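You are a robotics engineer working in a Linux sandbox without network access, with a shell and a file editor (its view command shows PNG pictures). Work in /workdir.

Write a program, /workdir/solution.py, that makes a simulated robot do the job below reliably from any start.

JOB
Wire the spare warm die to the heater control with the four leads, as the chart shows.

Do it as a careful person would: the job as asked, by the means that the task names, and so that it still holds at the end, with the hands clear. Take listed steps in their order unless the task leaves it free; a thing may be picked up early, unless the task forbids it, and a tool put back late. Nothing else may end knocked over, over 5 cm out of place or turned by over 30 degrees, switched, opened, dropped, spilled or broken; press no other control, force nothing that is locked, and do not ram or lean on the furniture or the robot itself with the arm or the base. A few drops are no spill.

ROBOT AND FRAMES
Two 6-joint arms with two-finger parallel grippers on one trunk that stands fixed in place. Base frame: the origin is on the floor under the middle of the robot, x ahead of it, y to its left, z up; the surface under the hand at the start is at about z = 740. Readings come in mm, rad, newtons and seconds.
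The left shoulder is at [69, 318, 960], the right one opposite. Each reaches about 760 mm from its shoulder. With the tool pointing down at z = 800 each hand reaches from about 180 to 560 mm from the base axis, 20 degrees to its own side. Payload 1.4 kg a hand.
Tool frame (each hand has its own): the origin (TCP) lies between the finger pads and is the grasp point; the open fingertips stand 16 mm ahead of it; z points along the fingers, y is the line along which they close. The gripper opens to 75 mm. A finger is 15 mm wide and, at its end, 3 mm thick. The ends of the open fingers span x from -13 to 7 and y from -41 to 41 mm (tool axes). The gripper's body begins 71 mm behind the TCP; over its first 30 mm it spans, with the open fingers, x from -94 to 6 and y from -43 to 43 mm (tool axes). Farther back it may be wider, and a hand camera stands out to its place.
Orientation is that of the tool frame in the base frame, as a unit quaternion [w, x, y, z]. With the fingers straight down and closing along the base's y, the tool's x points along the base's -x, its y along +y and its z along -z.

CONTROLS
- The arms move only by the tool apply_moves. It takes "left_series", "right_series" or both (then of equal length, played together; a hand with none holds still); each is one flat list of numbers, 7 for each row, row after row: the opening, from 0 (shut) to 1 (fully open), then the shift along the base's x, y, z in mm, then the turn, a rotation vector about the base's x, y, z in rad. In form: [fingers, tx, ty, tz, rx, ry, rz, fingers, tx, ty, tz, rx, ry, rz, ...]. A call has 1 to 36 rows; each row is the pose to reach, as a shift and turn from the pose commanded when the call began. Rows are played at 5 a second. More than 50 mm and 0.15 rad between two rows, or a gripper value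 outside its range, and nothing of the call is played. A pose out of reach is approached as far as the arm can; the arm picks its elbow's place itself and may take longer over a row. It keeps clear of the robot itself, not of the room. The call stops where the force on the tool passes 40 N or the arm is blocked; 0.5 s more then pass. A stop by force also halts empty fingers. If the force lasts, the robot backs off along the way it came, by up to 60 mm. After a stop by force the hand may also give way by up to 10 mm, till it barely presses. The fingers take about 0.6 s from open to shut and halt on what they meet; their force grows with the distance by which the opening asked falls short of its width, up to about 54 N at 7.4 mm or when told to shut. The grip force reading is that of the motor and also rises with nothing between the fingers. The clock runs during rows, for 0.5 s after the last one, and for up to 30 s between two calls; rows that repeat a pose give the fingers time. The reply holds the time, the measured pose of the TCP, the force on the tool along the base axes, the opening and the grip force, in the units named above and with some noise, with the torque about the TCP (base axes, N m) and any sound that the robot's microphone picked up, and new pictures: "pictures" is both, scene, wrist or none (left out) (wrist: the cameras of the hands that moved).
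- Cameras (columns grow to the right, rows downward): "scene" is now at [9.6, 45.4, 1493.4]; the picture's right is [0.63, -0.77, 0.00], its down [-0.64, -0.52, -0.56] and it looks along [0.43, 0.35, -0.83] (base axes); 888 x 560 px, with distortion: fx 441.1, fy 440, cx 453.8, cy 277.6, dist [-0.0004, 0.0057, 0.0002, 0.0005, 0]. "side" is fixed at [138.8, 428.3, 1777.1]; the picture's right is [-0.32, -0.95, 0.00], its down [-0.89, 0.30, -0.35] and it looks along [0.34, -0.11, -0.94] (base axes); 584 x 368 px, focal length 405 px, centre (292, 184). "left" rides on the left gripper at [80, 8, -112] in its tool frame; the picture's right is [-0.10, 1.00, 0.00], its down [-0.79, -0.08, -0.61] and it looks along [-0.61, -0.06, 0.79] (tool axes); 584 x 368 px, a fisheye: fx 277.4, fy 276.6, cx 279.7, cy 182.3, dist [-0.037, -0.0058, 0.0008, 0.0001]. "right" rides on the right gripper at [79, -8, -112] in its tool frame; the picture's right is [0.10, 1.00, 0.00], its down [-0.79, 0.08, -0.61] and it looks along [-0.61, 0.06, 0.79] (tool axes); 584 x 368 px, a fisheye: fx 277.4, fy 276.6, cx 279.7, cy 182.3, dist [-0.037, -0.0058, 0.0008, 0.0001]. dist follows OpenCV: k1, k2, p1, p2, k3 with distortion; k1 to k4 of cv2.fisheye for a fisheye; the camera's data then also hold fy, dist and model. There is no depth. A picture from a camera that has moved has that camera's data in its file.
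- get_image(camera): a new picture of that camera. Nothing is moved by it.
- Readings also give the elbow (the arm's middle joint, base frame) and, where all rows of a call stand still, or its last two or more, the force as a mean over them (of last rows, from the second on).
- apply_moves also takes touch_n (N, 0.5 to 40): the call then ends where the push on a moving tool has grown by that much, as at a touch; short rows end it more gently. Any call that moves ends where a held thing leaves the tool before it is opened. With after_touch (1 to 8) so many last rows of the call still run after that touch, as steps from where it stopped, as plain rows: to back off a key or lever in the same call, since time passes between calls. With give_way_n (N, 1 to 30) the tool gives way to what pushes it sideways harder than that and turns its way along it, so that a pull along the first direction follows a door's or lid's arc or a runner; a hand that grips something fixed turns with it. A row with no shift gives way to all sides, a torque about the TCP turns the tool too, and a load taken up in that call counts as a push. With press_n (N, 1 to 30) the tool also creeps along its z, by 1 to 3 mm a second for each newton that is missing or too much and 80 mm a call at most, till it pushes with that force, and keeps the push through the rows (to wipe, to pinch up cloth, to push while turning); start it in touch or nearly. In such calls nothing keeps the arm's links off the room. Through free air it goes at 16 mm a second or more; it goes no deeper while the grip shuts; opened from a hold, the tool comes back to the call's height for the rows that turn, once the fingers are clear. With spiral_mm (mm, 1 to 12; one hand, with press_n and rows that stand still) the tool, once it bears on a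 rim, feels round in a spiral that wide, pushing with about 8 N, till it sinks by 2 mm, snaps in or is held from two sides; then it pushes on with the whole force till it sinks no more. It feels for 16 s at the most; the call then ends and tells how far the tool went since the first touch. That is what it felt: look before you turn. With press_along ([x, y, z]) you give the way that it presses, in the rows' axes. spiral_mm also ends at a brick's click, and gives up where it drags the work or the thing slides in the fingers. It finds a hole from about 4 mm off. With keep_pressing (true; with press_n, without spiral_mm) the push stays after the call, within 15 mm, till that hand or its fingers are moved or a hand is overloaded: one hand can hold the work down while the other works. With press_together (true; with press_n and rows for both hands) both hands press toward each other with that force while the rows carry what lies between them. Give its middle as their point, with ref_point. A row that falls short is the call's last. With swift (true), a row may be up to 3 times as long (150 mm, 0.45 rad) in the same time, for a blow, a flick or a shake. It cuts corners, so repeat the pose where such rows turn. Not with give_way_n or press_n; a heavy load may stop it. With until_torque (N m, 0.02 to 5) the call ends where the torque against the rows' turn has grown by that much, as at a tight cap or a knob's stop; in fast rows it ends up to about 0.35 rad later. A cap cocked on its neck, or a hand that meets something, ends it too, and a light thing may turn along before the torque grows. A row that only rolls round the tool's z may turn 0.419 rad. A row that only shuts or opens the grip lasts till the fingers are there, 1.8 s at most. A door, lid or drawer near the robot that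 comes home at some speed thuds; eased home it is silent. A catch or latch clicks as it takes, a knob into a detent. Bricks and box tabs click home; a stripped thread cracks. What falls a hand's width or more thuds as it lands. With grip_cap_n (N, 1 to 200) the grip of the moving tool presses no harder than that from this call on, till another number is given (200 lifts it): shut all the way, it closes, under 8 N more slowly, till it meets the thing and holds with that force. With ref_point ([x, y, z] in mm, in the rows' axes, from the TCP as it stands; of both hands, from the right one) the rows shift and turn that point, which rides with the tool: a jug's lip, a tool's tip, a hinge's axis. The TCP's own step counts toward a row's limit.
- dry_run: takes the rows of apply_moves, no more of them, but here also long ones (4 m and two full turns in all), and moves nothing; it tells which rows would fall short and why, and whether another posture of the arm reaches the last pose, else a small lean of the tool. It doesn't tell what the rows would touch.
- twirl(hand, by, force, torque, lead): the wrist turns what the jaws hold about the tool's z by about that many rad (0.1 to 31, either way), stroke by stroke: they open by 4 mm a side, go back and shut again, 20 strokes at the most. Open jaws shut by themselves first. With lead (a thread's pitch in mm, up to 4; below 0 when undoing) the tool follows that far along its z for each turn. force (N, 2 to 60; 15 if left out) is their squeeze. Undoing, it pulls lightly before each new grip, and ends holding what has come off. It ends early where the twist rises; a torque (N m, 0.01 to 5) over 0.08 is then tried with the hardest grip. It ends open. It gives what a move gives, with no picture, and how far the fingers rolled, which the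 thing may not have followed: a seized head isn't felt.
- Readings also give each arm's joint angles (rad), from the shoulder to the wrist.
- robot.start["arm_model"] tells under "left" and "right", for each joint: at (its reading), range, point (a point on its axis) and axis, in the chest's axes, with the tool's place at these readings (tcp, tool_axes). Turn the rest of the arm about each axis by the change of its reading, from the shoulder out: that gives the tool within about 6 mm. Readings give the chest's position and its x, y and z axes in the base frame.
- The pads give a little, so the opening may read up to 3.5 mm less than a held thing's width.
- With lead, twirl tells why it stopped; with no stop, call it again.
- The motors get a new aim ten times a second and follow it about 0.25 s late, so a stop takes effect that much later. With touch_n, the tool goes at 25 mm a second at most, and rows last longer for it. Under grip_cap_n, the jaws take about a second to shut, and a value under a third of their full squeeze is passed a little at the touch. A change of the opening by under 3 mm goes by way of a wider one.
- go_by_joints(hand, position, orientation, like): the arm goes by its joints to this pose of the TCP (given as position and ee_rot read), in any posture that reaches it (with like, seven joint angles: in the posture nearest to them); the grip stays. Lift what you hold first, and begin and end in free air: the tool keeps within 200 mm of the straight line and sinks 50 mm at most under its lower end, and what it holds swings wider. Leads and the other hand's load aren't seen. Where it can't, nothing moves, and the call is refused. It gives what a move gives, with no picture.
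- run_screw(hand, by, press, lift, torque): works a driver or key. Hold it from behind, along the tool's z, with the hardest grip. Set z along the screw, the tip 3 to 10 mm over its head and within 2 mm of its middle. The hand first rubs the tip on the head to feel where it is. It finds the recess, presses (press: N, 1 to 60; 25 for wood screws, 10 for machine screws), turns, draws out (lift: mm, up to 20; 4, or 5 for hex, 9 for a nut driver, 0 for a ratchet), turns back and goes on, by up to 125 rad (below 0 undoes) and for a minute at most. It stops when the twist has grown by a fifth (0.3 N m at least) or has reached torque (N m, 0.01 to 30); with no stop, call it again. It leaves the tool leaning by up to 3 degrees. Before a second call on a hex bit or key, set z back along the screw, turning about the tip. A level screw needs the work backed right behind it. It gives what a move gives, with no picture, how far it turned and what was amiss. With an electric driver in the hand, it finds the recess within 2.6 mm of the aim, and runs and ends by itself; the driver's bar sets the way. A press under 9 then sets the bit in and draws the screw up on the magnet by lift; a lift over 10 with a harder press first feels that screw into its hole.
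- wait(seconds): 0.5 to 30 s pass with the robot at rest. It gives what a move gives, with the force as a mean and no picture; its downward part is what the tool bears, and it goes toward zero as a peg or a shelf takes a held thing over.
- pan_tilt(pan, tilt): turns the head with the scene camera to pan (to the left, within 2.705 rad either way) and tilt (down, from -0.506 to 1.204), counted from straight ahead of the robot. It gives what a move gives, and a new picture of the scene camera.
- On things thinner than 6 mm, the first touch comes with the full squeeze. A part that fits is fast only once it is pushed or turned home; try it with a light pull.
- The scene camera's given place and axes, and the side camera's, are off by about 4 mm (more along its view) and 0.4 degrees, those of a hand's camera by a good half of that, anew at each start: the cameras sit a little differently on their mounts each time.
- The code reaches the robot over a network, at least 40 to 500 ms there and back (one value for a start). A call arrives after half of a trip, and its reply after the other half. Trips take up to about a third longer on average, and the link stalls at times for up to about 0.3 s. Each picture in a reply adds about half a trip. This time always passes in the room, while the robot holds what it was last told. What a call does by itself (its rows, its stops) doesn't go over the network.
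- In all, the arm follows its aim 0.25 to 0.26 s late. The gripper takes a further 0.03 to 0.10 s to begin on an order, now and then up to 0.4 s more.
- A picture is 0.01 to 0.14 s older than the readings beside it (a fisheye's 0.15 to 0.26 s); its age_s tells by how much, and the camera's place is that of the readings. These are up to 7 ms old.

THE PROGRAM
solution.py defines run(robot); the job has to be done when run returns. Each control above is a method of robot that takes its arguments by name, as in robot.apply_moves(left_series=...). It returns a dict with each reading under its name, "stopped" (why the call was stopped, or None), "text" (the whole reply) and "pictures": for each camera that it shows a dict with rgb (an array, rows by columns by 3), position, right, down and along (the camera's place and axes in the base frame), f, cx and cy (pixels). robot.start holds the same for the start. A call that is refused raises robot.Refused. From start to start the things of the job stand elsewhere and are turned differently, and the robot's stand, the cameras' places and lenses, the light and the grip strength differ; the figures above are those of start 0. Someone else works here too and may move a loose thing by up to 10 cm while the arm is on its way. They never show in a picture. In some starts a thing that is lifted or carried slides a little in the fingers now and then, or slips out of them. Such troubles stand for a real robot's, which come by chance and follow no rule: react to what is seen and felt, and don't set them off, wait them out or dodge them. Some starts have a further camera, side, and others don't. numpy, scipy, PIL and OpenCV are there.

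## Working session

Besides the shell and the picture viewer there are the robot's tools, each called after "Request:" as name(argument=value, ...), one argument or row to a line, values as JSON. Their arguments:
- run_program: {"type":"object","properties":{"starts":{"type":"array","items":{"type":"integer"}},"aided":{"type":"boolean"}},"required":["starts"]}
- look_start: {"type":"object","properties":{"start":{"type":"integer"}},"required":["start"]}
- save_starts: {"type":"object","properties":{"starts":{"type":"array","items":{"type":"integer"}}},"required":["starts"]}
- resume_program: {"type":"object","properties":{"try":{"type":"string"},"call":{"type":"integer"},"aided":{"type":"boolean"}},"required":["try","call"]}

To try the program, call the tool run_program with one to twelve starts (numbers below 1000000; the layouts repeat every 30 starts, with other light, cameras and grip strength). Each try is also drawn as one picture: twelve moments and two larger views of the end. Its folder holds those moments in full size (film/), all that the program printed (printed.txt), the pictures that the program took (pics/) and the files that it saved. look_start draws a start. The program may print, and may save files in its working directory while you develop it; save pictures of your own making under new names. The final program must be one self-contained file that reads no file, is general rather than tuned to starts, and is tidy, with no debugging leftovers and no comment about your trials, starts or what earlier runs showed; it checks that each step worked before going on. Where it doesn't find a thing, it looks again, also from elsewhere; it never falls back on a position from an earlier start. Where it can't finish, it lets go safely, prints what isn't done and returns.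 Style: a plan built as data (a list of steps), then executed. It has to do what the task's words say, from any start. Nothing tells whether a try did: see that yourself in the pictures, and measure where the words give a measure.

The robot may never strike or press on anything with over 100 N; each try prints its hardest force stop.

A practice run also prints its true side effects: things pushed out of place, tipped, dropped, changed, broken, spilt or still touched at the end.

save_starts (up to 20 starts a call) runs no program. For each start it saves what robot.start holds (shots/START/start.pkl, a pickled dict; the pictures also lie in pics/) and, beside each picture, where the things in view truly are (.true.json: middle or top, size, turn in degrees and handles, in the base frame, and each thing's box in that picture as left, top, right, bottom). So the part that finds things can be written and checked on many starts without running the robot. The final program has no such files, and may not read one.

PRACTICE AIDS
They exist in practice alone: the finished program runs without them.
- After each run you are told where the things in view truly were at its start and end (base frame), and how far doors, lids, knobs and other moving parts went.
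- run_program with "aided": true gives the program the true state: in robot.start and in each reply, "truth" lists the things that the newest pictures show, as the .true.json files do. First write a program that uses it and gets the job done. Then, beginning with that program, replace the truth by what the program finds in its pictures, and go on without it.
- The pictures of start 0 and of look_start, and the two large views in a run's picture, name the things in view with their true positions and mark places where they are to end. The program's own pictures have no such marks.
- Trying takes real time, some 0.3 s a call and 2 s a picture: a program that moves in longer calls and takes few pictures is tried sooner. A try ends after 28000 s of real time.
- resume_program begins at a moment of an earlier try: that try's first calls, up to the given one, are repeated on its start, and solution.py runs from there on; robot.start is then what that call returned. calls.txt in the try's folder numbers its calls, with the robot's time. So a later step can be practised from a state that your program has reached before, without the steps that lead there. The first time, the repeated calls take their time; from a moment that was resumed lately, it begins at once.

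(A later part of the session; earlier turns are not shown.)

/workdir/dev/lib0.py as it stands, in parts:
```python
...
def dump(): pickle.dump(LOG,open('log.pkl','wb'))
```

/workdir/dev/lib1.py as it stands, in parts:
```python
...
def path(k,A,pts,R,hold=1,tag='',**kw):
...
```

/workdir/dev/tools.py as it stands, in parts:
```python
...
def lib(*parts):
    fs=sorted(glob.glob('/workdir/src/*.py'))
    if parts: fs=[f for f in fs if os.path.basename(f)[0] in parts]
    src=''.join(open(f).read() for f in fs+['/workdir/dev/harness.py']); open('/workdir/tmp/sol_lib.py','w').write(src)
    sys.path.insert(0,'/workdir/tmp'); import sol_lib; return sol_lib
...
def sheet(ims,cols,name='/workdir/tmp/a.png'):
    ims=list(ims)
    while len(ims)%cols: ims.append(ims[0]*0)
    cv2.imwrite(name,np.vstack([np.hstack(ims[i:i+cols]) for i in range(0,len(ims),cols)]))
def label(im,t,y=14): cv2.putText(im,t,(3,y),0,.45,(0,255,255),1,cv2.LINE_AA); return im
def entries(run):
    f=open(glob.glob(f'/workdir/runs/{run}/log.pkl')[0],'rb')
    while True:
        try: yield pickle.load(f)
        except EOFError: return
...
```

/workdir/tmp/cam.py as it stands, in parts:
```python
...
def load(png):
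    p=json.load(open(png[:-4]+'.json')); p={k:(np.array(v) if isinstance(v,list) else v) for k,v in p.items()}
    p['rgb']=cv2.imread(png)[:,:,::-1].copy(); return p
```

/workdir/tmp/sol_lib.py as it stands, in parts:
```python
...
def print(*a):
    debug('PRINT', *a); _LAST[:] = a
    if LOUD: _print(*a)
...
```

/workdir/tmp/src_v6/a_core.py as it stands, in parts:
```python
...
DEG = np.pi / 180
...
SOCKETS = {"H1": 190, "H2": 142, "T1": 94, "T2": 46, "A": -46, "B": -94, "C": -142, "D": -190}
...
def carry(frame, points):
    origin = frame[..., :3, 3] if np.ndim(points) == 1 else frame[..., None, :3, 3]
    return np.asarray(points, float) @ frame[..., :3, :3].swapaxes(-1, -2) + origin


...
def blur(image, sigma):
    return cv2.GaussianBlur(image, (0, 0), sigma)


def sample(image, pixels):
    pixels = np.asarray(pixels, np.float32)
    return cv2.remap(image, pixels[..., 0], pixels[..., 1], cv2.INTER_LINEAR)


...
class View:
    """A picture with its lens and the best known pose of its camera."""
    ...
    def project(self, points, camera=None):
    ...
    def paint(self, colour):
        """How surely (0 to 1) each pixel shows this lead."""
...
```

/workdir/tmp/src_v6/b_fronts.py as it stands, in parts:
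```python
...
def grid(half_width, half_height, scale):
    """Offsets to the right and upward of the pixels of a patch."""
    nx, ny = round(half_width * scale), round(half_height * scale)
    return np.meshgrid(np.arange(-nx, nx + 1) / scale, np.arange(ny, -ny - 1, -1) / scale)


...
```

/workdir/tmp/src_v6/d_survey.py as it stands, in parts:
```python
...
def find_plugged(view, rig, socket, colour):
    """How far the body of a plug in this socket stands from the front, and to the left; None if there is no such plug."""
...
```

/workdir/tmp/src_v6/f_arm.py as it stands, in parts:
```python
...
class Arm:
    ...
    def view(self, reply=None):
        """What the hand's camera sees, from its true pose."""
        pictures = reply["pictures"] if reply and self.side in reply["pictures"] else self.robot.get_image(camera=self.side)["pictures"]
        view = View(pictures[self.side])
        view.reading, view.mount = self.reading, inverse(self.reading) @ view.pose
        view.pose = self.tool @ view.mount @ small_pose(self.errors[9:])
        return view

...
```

View /workdir/tmp/a.png

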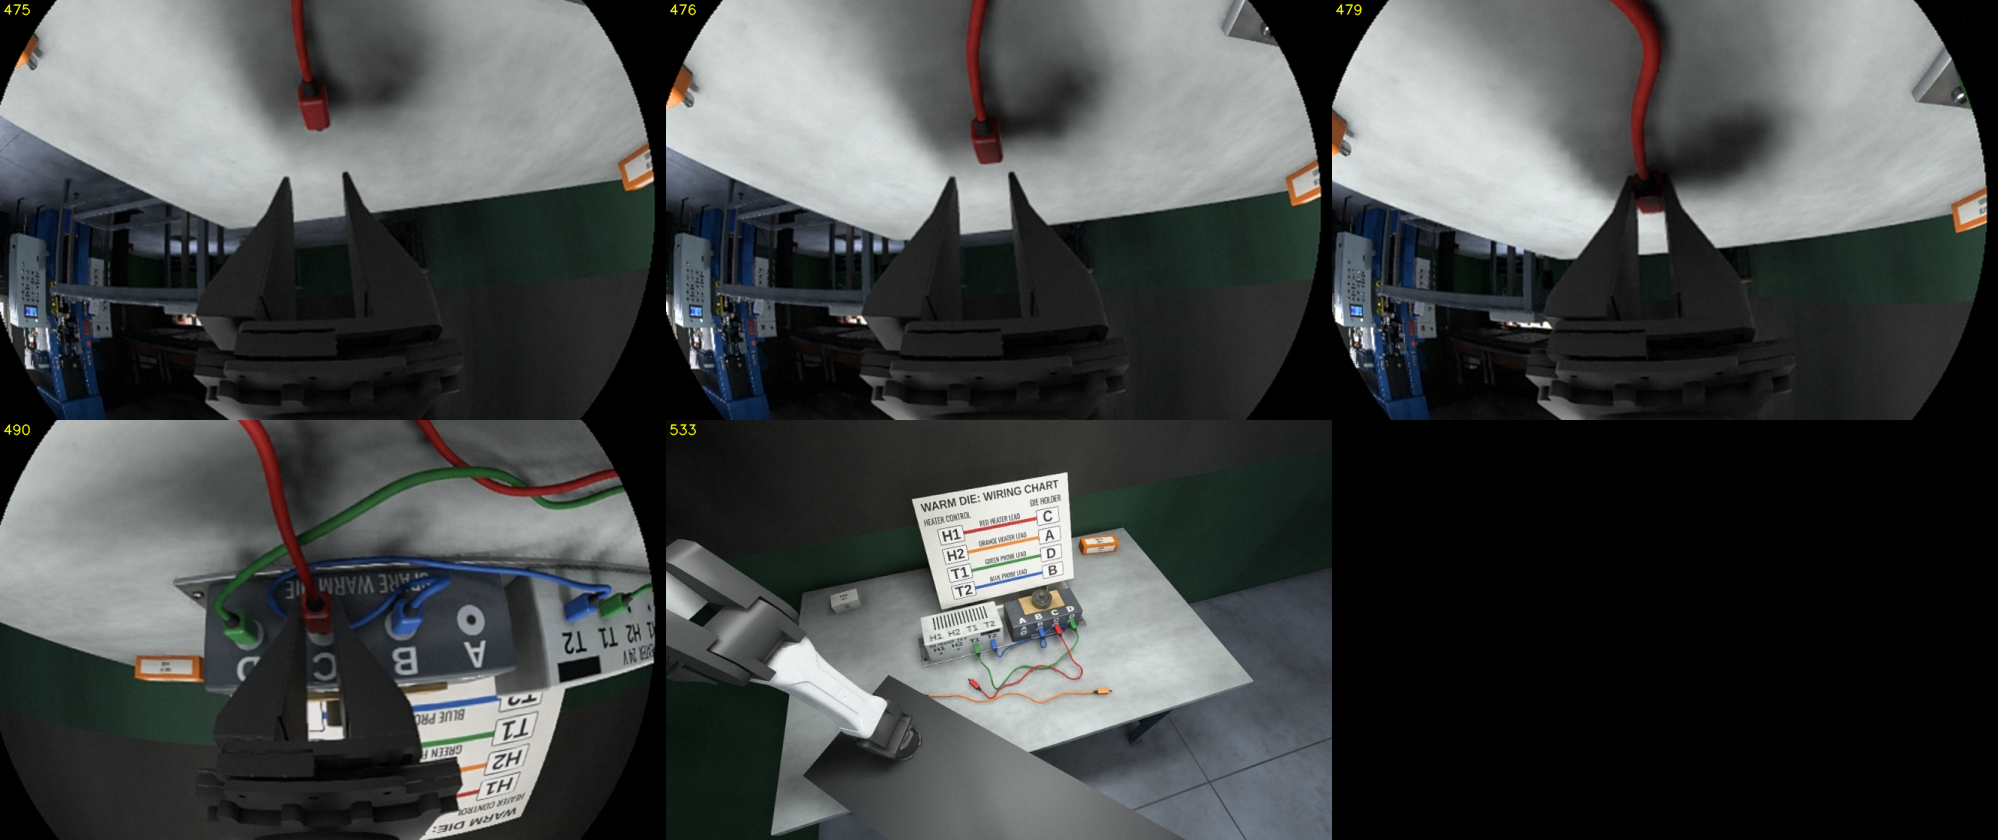

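```bash
cd /workdir; cat > tmp/h4.py <<'EOF'
import sys; sys.path.insert(0,'dev')
from tools import *
ims=[]
for n,t,d in entries('038_start136'):
    if t in('apply_moves','get_image','pan_tilt') and d[1].get('pictures') and n in (471,490,533,663):
        k,p=list(d[1]['pictures'].items())[0]; im=p['rgb'][:,:,::-1]
        im=im[100:240,170:390] if k!='scene' else im[215:320,430:595]
        ims.append(label(cv2.resize(im,(880,560),interpolation=cv2.INTER_CUBIC),str(n)))
sheet(ims,2)
EOF
python3 tmp/h4.py; python3 dev/sum.py 038 | sed 's/[0-9]*:risk[0-9]* //g' | cut -c1-1800 | sed -n '13,40p'
```

```text
038_start136 32:P g>T1 * 67:M g 87:P g>D * 131:M b 151:M b 155:<<there is no room for the hand at the blue lead>> 155:M b 176:M b 200:P b>B 223:<<the blue plug does not sit well in the fingers>> 235:P b>T2 * 282:P b>B 376:<<the blue plug did not go into B>> 387:P b>B * 423:C r 429:STOP  stopped in row 3 (left hand): the force on the tool passed  450:M r 471:P r>C * 533:P r>H1 roll20 * 564:P o>A * 605:C o 629:P o>H2 * 663:<<All four leads are plugged in as the chart shows.>>

038_start139 33:C g 51:P g>T1 * 97:C g 119:P g>D roll-15 * 162:P b>B * 205:P b>T2 * 247:M r 272:P r>H1 * 304:C r 324:C r 362:P r>C roll-5 * 398:P o>A * 438:C o 485:M o 509:M o 534:C o 555:C o 578:C o 603:<<Could not plug in the orange lead: it is put off>> 603:C o 626:C o 650:C o 705:C o 728:C o 751:C o 774:C o 797:<<Could not plug in the orange lead: it is put off>> 797:C o 819:P o>H2 rr rr rr 822:<<the robot's own body is in the way>> 822:C o 849:P o>H2 * 883:<<All four leads are plugged in as the chart shows.>>

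038_start144 32:M g 51:M g 69:C g 76:<<the green lead is not properly in the fingers>> 83:C g 102:P g>T1 * 159:M g 179:P g>D * 219:C r 240:P r>C * 282:C r 303:P r>H1 roll20 * 336:P b>B * 378:P b>T2 * 429:P o>A * 469:C o 492:M o 542:C o 571:P o>H2 roll5 * 618:<<All four leads are plugged in as the chart shows.>>

038_start145 34:P g>T1 * 68:P g>D roll-20 * 111:C r 132:P r>C roll-10 * 164:P r>H1 * 197:C o 221:P o>A 242:<<the orange plug does not sit well in the fingers>> 254:P o>A * 286:P o>H2 * 320:P b>B * 371:M b 394:P b>T2 * 430:<<All four leads are plugged in as the chart shows.>>

038_start148 34:M g 52:P g>T1 * 95:P g>D roll-20 * 147:C r 160:<<the arm did not get where it was sent>> 169:M r 192:P r>H1 * 225:C r 246:P r>C roll-10 * 281:P b>B * 324:M b 346:P b>T2 * 394:C o 416:P o>A * 458:P o>H2 * 533:HEARD  pop 542:<<the plug does not go home in T1>> 546:P g>T1 * 654:<<All four leads are plugged in as the chart shows.>>

038_start149 32:C g 51:P g>D roll-20 * 87:M g 114:P g>T1 * 152:M r 174:M r 197:C r 224:M r 244:P r>H1 * 278:P r>C 289:<<the red plug does not sit well in the fingers>> 298:P r>C roll-5 * 339:P b>B * 396:P b>T2 * 436:P o>A * 476:M o 498:P o>H2 * 532:<<All four leads are plugged in as the chart shows.>>
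```

View /workdir/tmp/a.png

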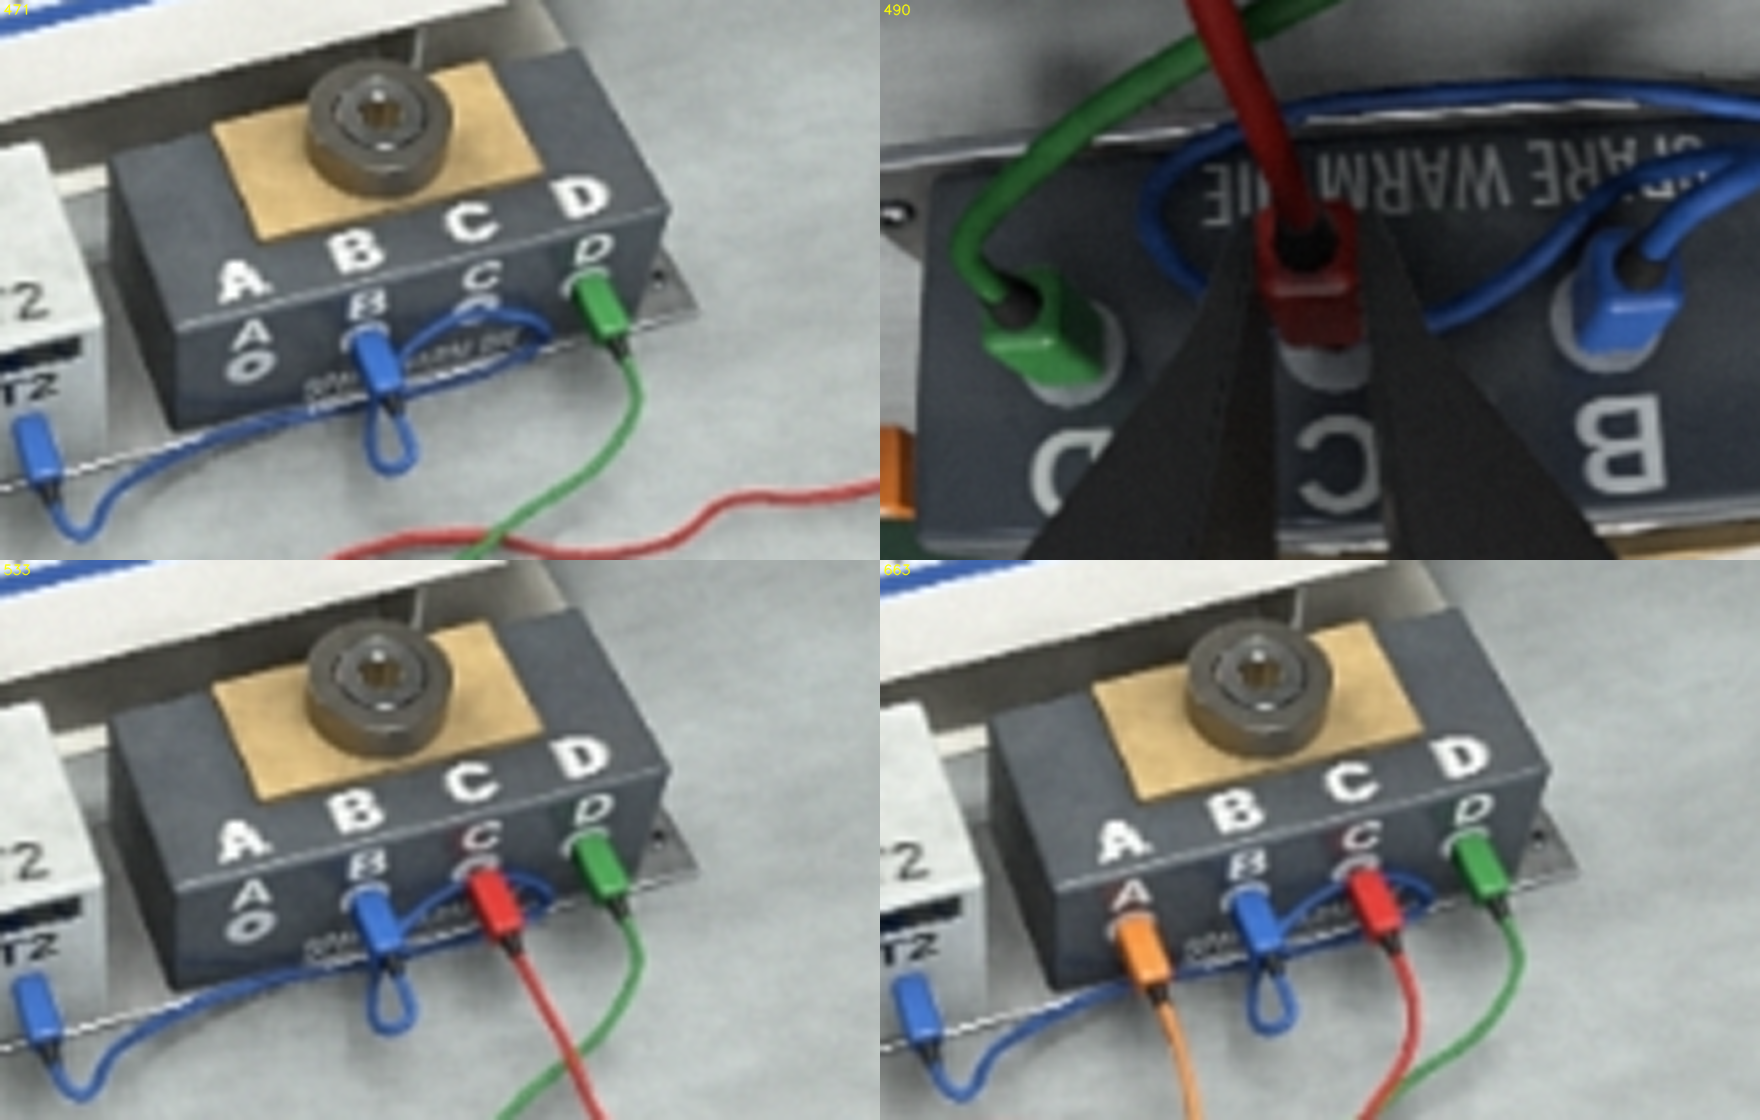

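```bash
cd /workdir; cat > tmp/h5.py <<'EOF'
import sys,re,glob; sys.path.insert(0,'dev')
from tools import *
from multiprocessing import Pool
S=lib(); DEG=S.DEG
def one(run):
    out=[]; last=None
    try:
      for n,t,d in entries(run):
        if t=='pan_tilt': last=d[1]
        if t=='survey' and last:
            rig,err,seated,tried,wiring=d; view=S.View(last['pictures']['scene']); col={s:c for c in wiring for s in wiring[c]}
            row={}
            for s,y in S.SOCKETS.items():
                r,u=S.grid(12,11,.5); px=view.project(S.carry(rig,np.stack([0*r-3,y-r,45+u],-1)))
                cross={c:float(S.sample(S.blur(view.paint(c),.7),px).max()) for c in S.PIN}
                pl=S.find_plugged(view,rig,s,col[s]) if s in seated else None
                row[s]=(s in seated,pl,cross,col[s])
            out.append((run,n,row))
    except Exception as e: print(run,e)
    return out
runs=[r for r in sorted(os.listdir('runs')) if re.match(r'0(3[01368])_',r)]
with Pool(8) as p: res=sum(p.map(one,runs),[])
pickle.dump(res,open('tmp/h5.pkl','wb')); print(len(res))
EOF
nproc; time python3 tmp/h5.py
cat > tmp/h6.py <<'EOF'
import sys; sys.path.insert(0,'dev')
from tools import *
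S=lib(); res=pickle.load(open('tmp/h5.pkl','rb'))
v=[]
for run,n,row in res:
    for s,(seated,pl,cross,c) in row.items():
        if not seated:
            m=max((x,k) for k,x in cross.items() if k!=c); v.append(m[0])
            if m[0]>.25: print('empty',run,n,s,m)
print(np.percentile(v,[50,90,99,99.9]))
last={run:(n,row) for run,n,row in res}
for run,(n,row) in last.items():
    print(run,' '.join('%5.1f'%row[s][1][0] if row[s][1] is not None else '    -' for s in S.SOCKETS),'|',' '.join('%4.1f'%max(x for k,x in row[s][2].items() if k!=row[s][3]) for s in S.SOCKETS))
EOF
python3 tmp/h6.py
```

```text
2
595
empty 031_start96 52 A (0.5460273623466492, 'blue')
empty 031_start96 71 A (0.30287137627601624, 'blue')
empty 033_start97 439 B (0.984641432762146, 'red')
empty 033_start97 471 B (0.9919425249099731, 'red')
empty 033_start97 504 B (0.9920275211334229, 'red')
empty 033_start97 536 B (0.9784512519836426, 'red')
empty 033_start97 568 B (0.9839953184127808, 'red')
empty 036_start117 33 C (0.3797615170478821, 'blue')
empty 036_start117 76 C (0.38546380400657654, 'blue')
empty 036_start117 98 C (0.41349345445632935, 'blue')
empty 036_start117 143 C (0.3535352349281311, 'blue')
empty 036_start117 175 C (0.41094058752059937, 'blue')
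empty 038_start120 35 C (0.5294137001037598, 'blue')
empty 038_start120 52 A (0.5710878372192383, 'blue')
empty 038_start123 33 C (0.2927708327770233, 'green')
empty 038_start123 51 C (0.3811477720737457, 'green')
empty 038_start136 32 D (0.256102979183197, 'blue')
empty 038_start136 67 D (0.2508513629436493, 'blue')
empty 038_start136 87 D (0.26421982049942017, 'blue')
empty 038_start136 423 C (0.9978729486465454, 'blue')
empty 038_start136 450 C (0.9982286095619202, 'blue')
empty 038_start136 471 C (0.9981014132499695, 'blue')
[0.  0.  0.2 1. ]
030_start25   0.8     -   1.6   1.2   2.3   1.6   0.5   0.3 |  0.0  0.0  0.0  0.0  0.0  0.0  0.0  0.0
031_start100   1.1     -  -0.0  -1.3     -  -2.3  -2.2  -2.5 |  0.0  0.0  0.0  0.0  0.0  0.0  0.0  0.0
031_start101   0.1  -0.2  -0.1  -0.3  -0.7  -0.1   0.2   0.3 |  0.0  0.0  0.0  0.0  0.0  0.0  0.0  0.0
031_start96  -1.5  -1.1  -1.5  -1.2   0.8   0.6   0.4   1.0 |  0.0  0.0  0.0  0.0  0.0  0.0  0.0  0.0
031_start97   2.9     -   1.4   1.0     -   0.4   0.4  -0.0 |  0.0  0.0  0.0  0.0  0.0  0.0  0.0  0.0
031_start98   2.0   0.9   1.1   0.6  -0.6  -0.8  -0.2  -0.9 |  0.0  0.0  0.0  0.0  0.0  0.0  0.0  0.0
031_start99   1.1   1.4   0.9   0.9  -1.2  -0.7  -0.8  -0.6 |  0.0  0.0  0.0  0.0  0.0  0.0  0.0  0.0
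033_start100   0.7  -0.4  -1.1  -1.3  -2.1  -2.2  -1.9  -2.3 |  0.0  0.0  0.0  0.0  0.0  0.0  0.0  0.0
033_start102  -0.3   0.4   0.3   0.7  -0.5   0.6   0.4   0.1 |  0.0  0.0  0.0  0.0  0.0  0.0  0.0  0.0
033_start104   0.5   0.6   0.2  -0.3  -1.4  -0.9   0.1  -0.5 |  0.0  0.0  0.0  0.0  0.0  0.0  0.0  0.0
033_start107   2.7   1.9   1.6   1.2   0.2   0.5   0.7   0.9 |  0.0  0.0  0.0  0.0  0.1  0.0  0.0  0.0
033_start108  -0.1  -1.1  -1.1  -0.8  -0.4  -1.3   0.3  -0.8 |  0.0  0.0  0.0  0.0  0.0  0.0  0.0  0.0
033_start97   2.4   2.8   1.2   1.1  -0.4  11.0   0.2   0.7 |  0.0  0.0  0.0  0.0  0.5  1.0  0.0  0.0
036_start110  -0.5  -1.4  -0.8  -0.9  -0.6   0.6   0.4   0.1 |  0.0  0.1  0.0  0.0  0.0  0.0  0.0  0.0
036_start111   0.5   0.6   0.3   0.6   0.2   0.7   1.5   1.5 |  0.0  0.0  0.0  0.0  0.1  0.0  0.0  0.0
036_start112   0.4  -0.7   0.1  -0.3  -1.0  -0.5   0.1   0.0 |  0.0  0.0  0.0  0.0  0.0  0.0  0.0  0.0
036_start113   0.8   0.0  -0.4   0.1  -0.1   0.8   1.5   1.8 |  0.0  0.0  0.0  0.0  0.0  0.0  0.0  0.0
036_start114   0.3   0.0  -0.1  -0.5  -1.1  -0.9  -1.8  -1.1 |  0.0  0.0  0.0  0.0  0.0  0.0  0.0  0.0
036_start116   0.8   0.4   0.1   1.3   1.1   2.3   2.5   3.8 |  0.0  0.0  0.0  0.0  0.0  0.0  0.0  0.0
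036_start117  -1.5  -0.7  -1.1  -0.3  -1.3  -0.3   0.4  -0.2 |  0.0  0.0  0.0  0.0  0.1  0.0  0.0  0.0
036_start118   0.6   0.0  -0.3  -0.1  -0.7  -0.1  -0.8  -0.4 |  0.0  0.0  0.0  0.0  0.0  0.0  0.0  0.0
038_start120   0.2  -0.7  -1.3  -1.5  -2.2  -1.9  -2.2  -2.5 |  0.0  0.0  0.0  0.0  0.0  0.0  0.0  0.0
038_start121  -0.2  -0.6  -0.0  -0.7  -0.4   0.2   0.6   0.2 |  0.0  0.0  0.0  0.0  0.1  0.0  0.0  0.0
038_start122  -0.4  -0.5  -0.9  -0.7  -1.0  -0.4  -0.3  -0.7 |  0.0  0.0  0.0  0.0  0.1  0.0  0.0  0.0
038_start123  -1.1  -0.6  -0.9  -0.2  -0.9  -0.3   0.7   0.2 |  0.0  0.0  0.0  0.0  0.0  0.0  0.0  0.0
038_start124   0.0   0.6  -1.3  -1.4  -1.0  -1.3  -1.2  -2.4 |  0.0  0.0  0.0  0.0  0.0  0.0  0.0  0.0
038_start135   3.0   2.8   1.4   0.9  -0.1  -1.2     -  -2.0 |  0.0  0.0  0.0  0.0  0.0  0.0  0.0  0.0
038_start136  -0.4  -1.4   0.4   0.0  -0.3   1.0   5.7   1.8 |  0.0  0.0  0.0  0.0  0.1  0.0  1.0  0.3
038_start139  -0.3  -1.1   1.0  -0.3  -1.2  -0.3  -0.8  -0.6 |  0.0  0.0  0.0  0.0  0.0  0.0  0.0  0.0
038_start144   1.7   0.8   1.0   0.2  -2.3  -2.0  -1.6  -3.6 |  0.0  0.0  0.0  0.0  0.0  0.0  0.0  0.0
038_start145   0.4  -0.1   0.5  -0.3  -1.2  -1.0  -1.2  -1.2 |  0.0  0.0  0.0  0.0  0.0  0.0  0.0  0.0
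038_start148   1.0   0.3   1.3   0.1  -1.0  -1.3  -2.0  -2.1 |  0.0  0.0  0.0  0.0  0.0  0.0  0.0  0.0
038_start149  -1.6  -0.4  -0.4   0.5   0.7   1.2   1.4   0.6 |  0.0  0.0  0.0  0.0  0.0  0.0  0.0  0.0
real	1m16.145s
user	2m20.852s
sys	0m3.932s
```

```bash
cd /workdir; python3 - <<'EOF'
import pickle
res=pickle.load(open('tmp/h5.pkl','rb'))
for run,n,row in res:
    for s,(seated,pl,cross,c) in row.items():
        if not seated and cross[c]>.6: print('own',run,n,s,round(cross[c],2))
        if seated and max(x for k,x in cross.items() if k!=c)>.6: print('filled',run,n,s,pl)
EOF
awk -F'[][]' '$2>=584 && $2<=910' runs/038_start135/debug.txt | grep -v "gap [ABCD]\|gap T2\|gap H2\|fits\|down" | cut -c1-180 | head -120
```

```text
own 033_start97 439 B 1.0
own 033_start97 471 B 1.0
own 033_start97 504 B 1.0
own 033_start97 536 B 0.99
own 033_start97 568 B 0.99
filled 033_start97 601 B [10.99798262  1.17792273]
filled 033_start97 645 B [11.01198122  1.12944303]
own 038_start135 717 H1 1.0
own 038_start135 810 H1 1.0
own 038_start135 851 H1 1.0
filled 038_start136 533 C [ 5.8449167  -4.20286043]
filled 038_start136 564 C [ 5.64778658 -4.20063333]
filled 038_start136 605 C [ 5.71437967 -4.17431422]
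filled 038_start136 629 C [ 5.73664096 -4.01401826]
filled 038_start136 663 C [ 5.65764051 -4.05098409]
[584] survey {'red': (1, 46), 'orange': (0, 52), 'green': (0, 35), 'blue': (0, 39)}
[584]   CABLE green [-106.   34.  154.] -> [-210.   30. -161.] expect [-95.  -2. -30.] style 15 0 180  (1.13, 3.41, [122]) plugs []
[584] route risk 12.8
[587]      cable seen [-0.1  0.5] 2
[588]      cable seen [-0.  0.] 0
[591]      shut 2.7
[596]      trail 20
[597]      trail 31
[603]    .. heard: pop
[604]    off [-11.3 -26.2   5.4]
[606] survey {'red': (2, 43), 'orange': (0, 48), 'green': (0, 38), 'blue': (0, 42)}
[606]   CABLE green [-156.   60.   23.] -> [-170. -120.   23.] expect [-114.   16.   45.] style 15 0 180  (1.87, 3.6, [153]) plugs []
[610]      cable seen [-3.6  3.1] -9
[611]      cable seen [-1.1  0.6] -1
[614]      shut 2.5
[628] survey {'red': (1, 45), 'orange': (0, 48), 'green': (1, 35), 'blue': (0, 45)}
[628]   CABLE green [-80.  -6.  55.] -> [-170. -120.   -5.] expect [-150. -157.  -66.] style 0 0 180  (0.84, 1.83, [42]) plugs [array([-52.,  26.,  46.])]
[632]      cable seen [-7.6  0.4] -11
[633]      cable seen [-0.5  0. ] -2
[636]      shut 2.7
[651] survey {'red': (1, 40), 'orange': (0, 46), 'green': (1, 22), 'blue': (0, 45)}
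[651]   MOVEPLUG green [-186.  -59.  115.] -> [-130. -150. -170.] expect [-130. -151. -106.] style 15 0 180 HIGH (1.73, 2.69, [1]) plugs [array([-186.,  -59.,  115.])]
[654]      plug seen [  5.6 -20.9   1.7] 8 0.89 0.45
[655]      plug seen [ 6.3  6.2 -2. ] -8 0.9 0.44
[657]      settle [ 0.5  0.4 -1.9]
[658]      settle [ 0.3  0.2 -1.4]
[659]      settle [ 0.1 -0.1 -1.3]
[660]      shut 2.3
[660] PRINT Setback: the green lead is not properly in the fingers
[668] survey {'red': (2, 33), 'orange': (0, 52), 'green': (0, 32), 'blue': (0, 45)}
[668] PRINT Could not plug in the green lead: it is put off
[675] survey {'red': (2, 35), 'orange': (0, 48), 'green': (0, 33), 'blue': (0, 44)}
[678] gap H1 4.3 -1.7 1.25
[682]      shut 13.1
[683]       push 0 [-4.1  1.5 -1.3] [-0.6  0.7] ([284.0, 383.0, 785.0], 90)
[684]       push 3 [-4.3  1.4 -1.5] [-1.4  1.5] ([284.0, 383.0, 785.0], 89)
[685]       push 6 [-4.4  1.  -1.7] [-2.3  2.4] ([284.0, 383.0, 785.0], 89)
[686]       push 9 [-4.1  1.2 -1.6] [-2.9  3.4] ([284.0, 384.0, 785.0], 89)
[687]       push 12 [-3.7  1.1 -1.7] [-3.6  4.4] ([285.0, 384.0, 785.0], 89)
[688]       push 15 [-1.8  1.  -1.5] [-4.3  5.4] ([286.0, 385.0, 785.0], 90)
[689]       push 15 [-1.8  1.1 -1.6] [-4.3  5.4] ([286.0, 385.0, 785.0], 90)
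[690]       push 0 [-2.  -0.3 -1.1] [0. 0.] ([286.0, 385.0, 785.0], 90)
[690]      REGRIP 4.0
[692]       push 0 [-2.9  1.4 -3. ] [0. 0.] ([286.0, 385.0, 785.0], 90)
[694]       push 6 [-2.9  2.2 -3.4] [-0.6  1.9] ([286.0, 385.0, 785.0], 89)
[695]       push 9 [-2.8  1.9 -3.3] [-1.9  3.9] ([286.0, 385.0, 785.0], 89)
[696]       push 12 [-2.8  2.  -3.5] [-3.1  5.9] ([286.0, 385.0, 785.0], 89)
[697]       push 15 [-3.2  1.8 -3.5] [-4.3  7. ] ([286.0, 385.0, 786.0], 89)
[698]       push 18 [-3.1  1.8 -3.7] [-5.3  7. ] ([286.0, 385.0, 786.0], 89)
[699]       push 0 [-3.3  0.5 -3. ] [0. 0.] ([286.0, 385.0, 785.0], 89)
[702] UNPLUG H1
[704] gap H1 0.8 -0.2 1.19
[708]      shut 13.1
[709]       push 0 [-2.6 -0.2 -0.2] [0. 0.] ([287.0, 384.0, 785.0], 91)
[710]    .. left hand out of reach, approached as far as the arm can: row 3 (row 3: the arm would meet the robot's body; short by 6.0 mm and 0.017 rad)
[710]       push -3 [-3.4  0.5 -0.3] [0. 0.] ([287.0, 383.0, 785.0], 91)
[710] PRINT Setback: the robot's own body is in the way
[717] survey {'red': (2, 36), 'orange': (0, 50), 'green': (0, 34), 'blue': (0, 44)}
[720] gap H1 2.9 -2.2 1.26
[724]      shut 12.9
[725]       push 0 [-2.7  1.4 -1. ] [-0.6  0.5] ([285.0, 385.0, 785.0], 90)
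[726]       push 3 [-2.9  1.1 -0.9] [-1.5  1. ] ([285.0, 385.0, 785.0], 90)
[727]       push 6 [-2.9  1.1 -0.8] [-2.1  1.6] ([285.0, 385.0, 785.0], 90)
[728]       push 9 [-2.7  1.1 -0.9] [-2.8  2.1] ([286.0, 385.0, 785.0], 90)
[729]       push 12 [-2.1  0.9 -1. ] [-3.5  2.6] ([286.0, 385.0, 785.0], 90)
[730]       push 15 [-2.1  1.1 -1. ] [-4.   3.2] ([286.0, 385.0, 785.0], 90)
[731]       push 0 [-2.6 -0.1 -0.4] [0. 0.] ([286.0, 385.0, 785.0], 90)
[731]      REGRIP 4.0
[733]       push 0 [-2.   0.8 -1.7] [0. 0.] ([286.0, 385.0, 785.0], 91)
[735]       push 6 [-1.9  1.8 -1.6] [-0.3  1. ] ([286.0, 385.0, 785.0], 90)
[736]       push 9 [-1.8  1.6 -1.7] [-0.3  1. ] ([286.0, 385.0, 785.0], 90)
[737]       push 12 [-1.6  1.5 -2.2] [-0.3  1. ] ([286.0, 385.0, 785.0], 90)
[738]       push 15 [-1.8  1.6 -2.3] [-0.3  1. ] ([286.0, 385.0, 785.0], 90)
[739]       push 18 [-1.6  1.5 -2.3] [-0.3  1. ] ([286.0, 385.0, 785.0], 90)
[740]       push 0 [-2.3  0.4 -1.4] [0. 0.] ([286.0, 385.0, 785.0], 90)
[743] route risk 16.9
[747] survey {'red': (1, 32), 'orange': (0, 47), 'green': (0, 33), 'blue': (0, 43)}
[747] gap H1 2.3 -1.6 1.2
[747]   CABLE red [-189.   42.   98.] -> [-90. 120.  68.] expect [-136.  -73.  -70.] style 0 -15 180  (3.45, 3.0, [219]) plugs [array([ -88., -144.,  -26.])]
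[747] route risk 12.4
[750]      cable seen [-2.9 -3.8] 1
[751]      cable seen [ 0.6 -0.8] 1
[754]      shut 2.1
[768] survey {'red': (1, 21), 'orange': (0, 42), 'green': (1, 31), 'blue': (0, 45)}
[768] gap H1 7.2 -1.1 1.18
[771] gap H1 5.3 -0.4 1.18
[775]      shut 12.7
[776]       push 0 [-5.7  0.9 -0.1] [-0.4  0.1] ([282.0, 383.0, 783.0], 94)
[777]       push 3 [-5.7  0.9 -0.3] [-0.9  0.2] ([282.0, 383.0, 783.0], 94)
[778]       push 6 [-6.   1.  -0.7] [-1.5  0.3] ([282.0, 383.0, 783.0], 94)
[779]       push 9 [-5.8  0.8 -0.7] [-2.1  0.7] ([282.0, 383.0, 783.0], 94)
[780]       push 12 [-5.2  0.9 -0.8] [-2.6  1.1] ([283.0, 383.0, 783.0], 94)
[781]       push 15 [-1.9  0.5 -0.4] [-3.1  1.6] ([285.0, 385.0, 783.0], 95)
[782]       push 15 [-1.8  0.7 -1.1] [-3.1  1.6] ([285.0, 385.0, 783.0], 94)
[783]       push 0 [-1.9 -0.1 -0.1] [0. 0.] ([285.0, 385.0, 784.0], 94)
[783]      REGRIP 4.0
[785]       push 0 [-0.7  0.1 -1.5] [0. 0.] ([285.0, 385.0, 784.0], 94)
[787]       push 6 [ 0.5  1.4 -1.8] [0. 0.] ([285.0, 385.0, 784.0], 93)
[788]       push 9 [ 0.1  1.3 -2.1] [0. 0.] ([285.0, 385.0, 784.0], 93)
[789]       push 12 [ 0.2  1.4 -1.8] [0. 0.] ([285.0, 385.0, 784.0], 93)
[790]       push 15 [ 0.1  1.7 -2.2] [0. 0.] ([285.0, 385.0, 784.0], 93)
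[791]       push 18 [ 0.2  1.1 -2.2] [0. 0.] ([285.0, 385.0, 784.0], 93)
[792]       push 0 [-0.4  0.1 -1.4] [0. 0.] ([286.0, 385.0, 784.0], 93)
[795] UNPLUG H1
[795] route risk 12.6
[797] gap H1 0.4 -0.5 1.16
[801]      shut 12.9
[802]       push 0 [-2.1 -0.4 -0.5] [0. 0.] ([286.0, 384.0, 783.0], 94)
[803]    .. left hand out of reach, approached as far as the arm can: row 3 (row 3: the arm would meet the robot's body; short by 9.0 mm and 0.035 rad)
[803]       push -3 [-2.7  0.3 -0.5] [0. 0.] ([287.0, 384.0, 783.0], 94)
[803] PRINT Setback: the robot's own body is in the way
[810] survey {'red': (2, 25), 'orange': (0, 42), 'green': (1, 31), 'blue': (0, 45)}
[813] gap H1 3.3 -1.9 1.23
[817]      shut 12.9
[818]       push 0 [-4.1  1.1 -0.5] [-0.6  0. ] ([285.0, 385.0, 784.0], 92)
[819]       push 3 [-4.   1.1 -0.3] [-1.3  0.4] ([285.0, 385.0, 784.0], 92)
[820]       push 6 [-3.8  1.3 -0.4] [-2.   0.6] ([285.0, 385.0, 784.0], 92)
[821]       push 9 [-3.7  1.1 -1.1] [-2.8  0.8] ([286.0, 385.0, 784.0], 92)
[822]       push 12 [-3.7  0.9 -1.1] [-3.4  1.5] ([286.0, 385.0, 784.0], 92)
[823]       push 15 [-3.5  0.9 -0.9] [-3.9  2.1] ([286.0, 385.0, 784.0], 92)
```

```bash
cd /workdir; python3 dev/maps.py 038_start135 380 760 3
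```

```text
(no output)
```

View /workdir/tmp/a.png

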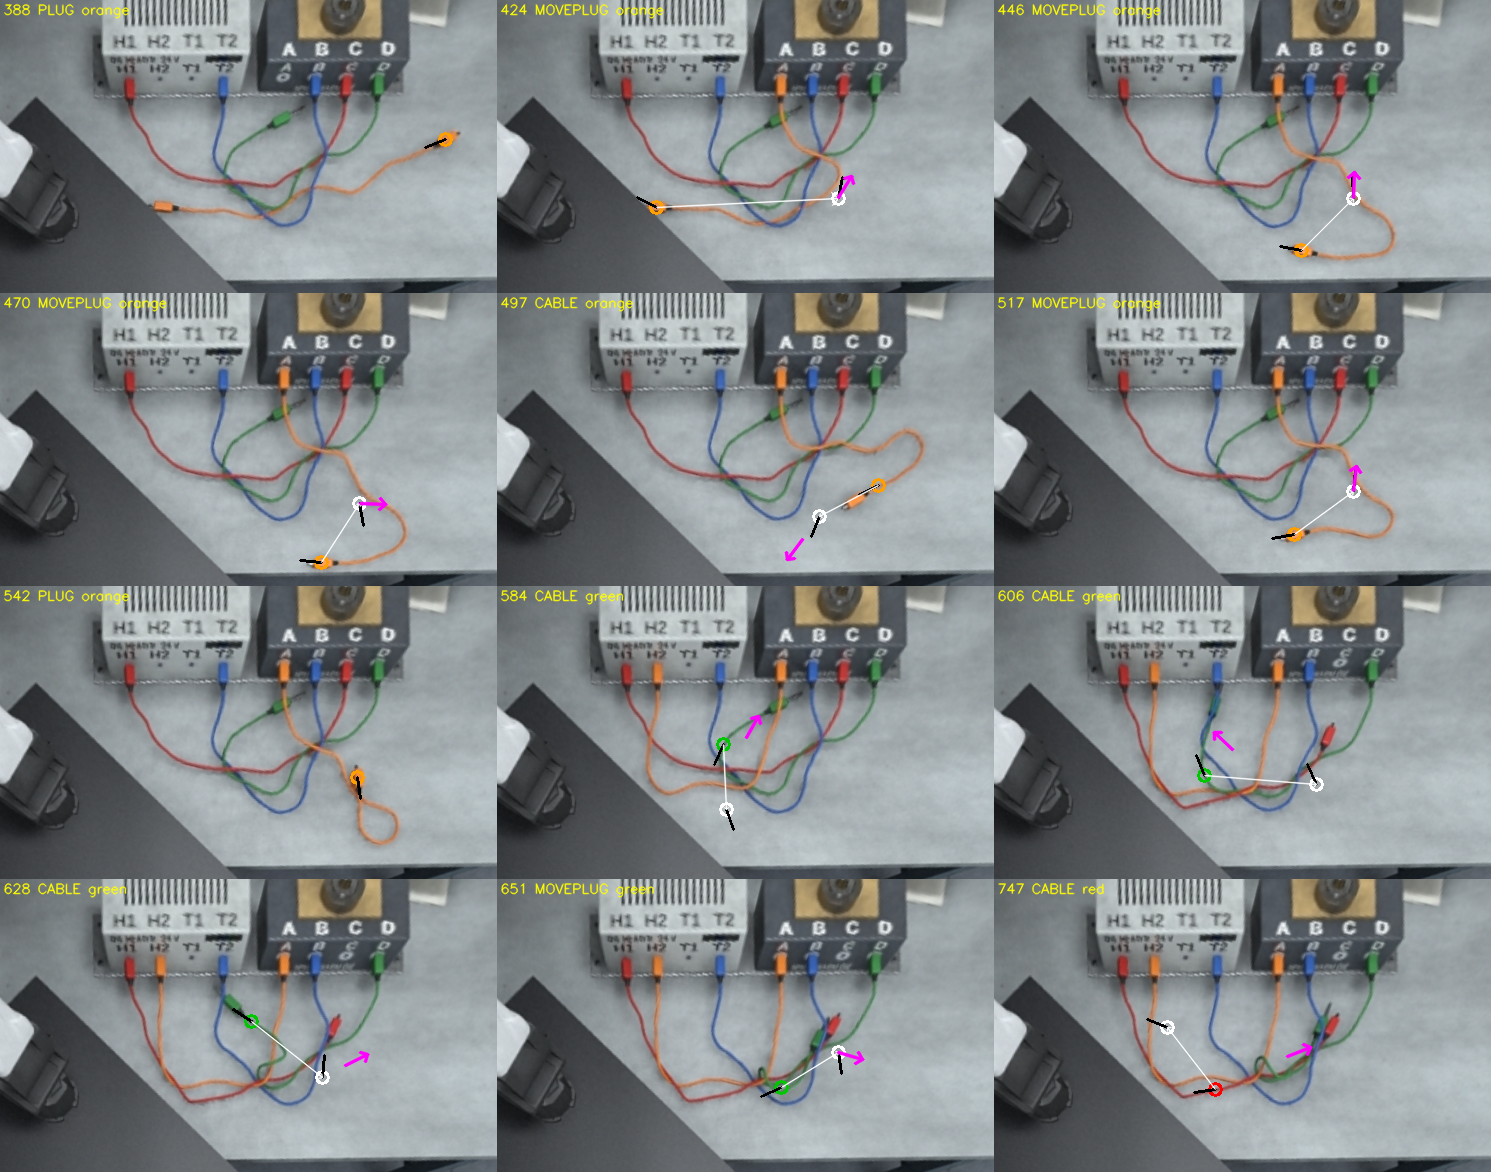

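```bash
cd /workdir; python3 dev/maps.py 038_start135 0 350 3 -a; cp tmp/a.png tmp/b.png; python3 dev/maps.py 038_start139 430 850 4; cat dev/replan.py
```

```text
"""replan.py run n:colour ...: what the present planner would do at logged surveys"""
import sys,time,re; sys.path.insert(0,'/workdir/dev')
from tools import *
S=lib(); DEG=S.DEG; ims=[]; k=.62; half=(400,235); cx=-85
C={'red':(0,0,255),'orange':(0,160,255),'green':(0,200,0),'blue':(255,80,0)}
args=sys.argv[1:]; jobs=[]
for a in args:
    if ':' in a: jobs[-1][1].append((int(a.split(':')[0]),[c for c in C if c[0]==a.split(':')[1]][0]))
    else: jobs.append((a,[]))
for run,want in jobs:
    p=None
    for n,t,d in entries(run):
        if n>max(want)[0]: break
        if t=='start': st=d
        if t=='pan_tilt': view=S.View(d[1]['pictures']['scene'])
        if t=='survey' and any(n==w[0] for w in want):
            if p is None:
                arm=S.Arm(Fake(st),'left'); arm.errors=d[1]; p=S.Planner(arm,d[0],WIRING); p.approaches={s:p.best_approach(c,s) for c in WIRING for s in WIRING[c]}
            p.daring=float(os.environ.get('DARE',1.6)); p.aimed={c:[0.1]*int(os.environ.get('AIM',0)) for c in C}; p.seated=d[2]; p.leads=S.find_leads(view,p.rig,{c:d[2]&set(WIRING[c]) for c in WIRING})
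            for c in [w[1] for w in want if w[0]==n]:
                t0=time.time(); m=p.next_move(c)
                im,_=S.bench_map(view,view.rgb,4,S.carry(p.rig,(cx,0,0)),half,k,S.yaw_of(p.rig)); im=im[:,:,::-1].copy()
                def px(z): l=p.local(z); return int((half[0]-l.imag)*k),int((half[1]-l.real+cx)*k)
                def hand(g,col): z=S.spot(g.target[:3,3]); cv2.circle(im,px(z),6,col,2); cv2.line(im,px(z),px(z-35*np.exp(1j*(S.yaw_of(g.target)+g.yaw))),(0,0,0),2); return z
                txt='none'
                for L in p.leads.values():
                    for z in L.spots: cv2.circle(im,px(z),1,(0,0,0),-1)
                if m:
                    g,to=m; z=hand(g,C[c]); txt=f"{'PLUG '+to if isinstance(to,str) else 'MOVE' if g.on_plug else 'CABLE'} p{g.hold[0]/DEG:.0f} r{g.roll/DEG:.0f} s{g.yaw/DEG:.0f} {'HIGH'*(g.rise>0)} {g.info[:2]}"
                    if not isinstance(to,str):
                        w=hand(to,(255,255,255)); cv2.arrowedLine(im,px(z),px(w),(255,255,255),1,cv2.LINE_AA,tipLength=.05)
                        for e,h in to.expected: cv2.arrowedLine(im,px(e),px(e+40*np.exp(1j*h)),(255,0,255),2,cv2.LINE_AA,tipLength=.3)
                ims.append(label(im,f'{n} {c[0]} {txt} {time.time()-t0:.0f}s'))
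sheet(ims,3)
```

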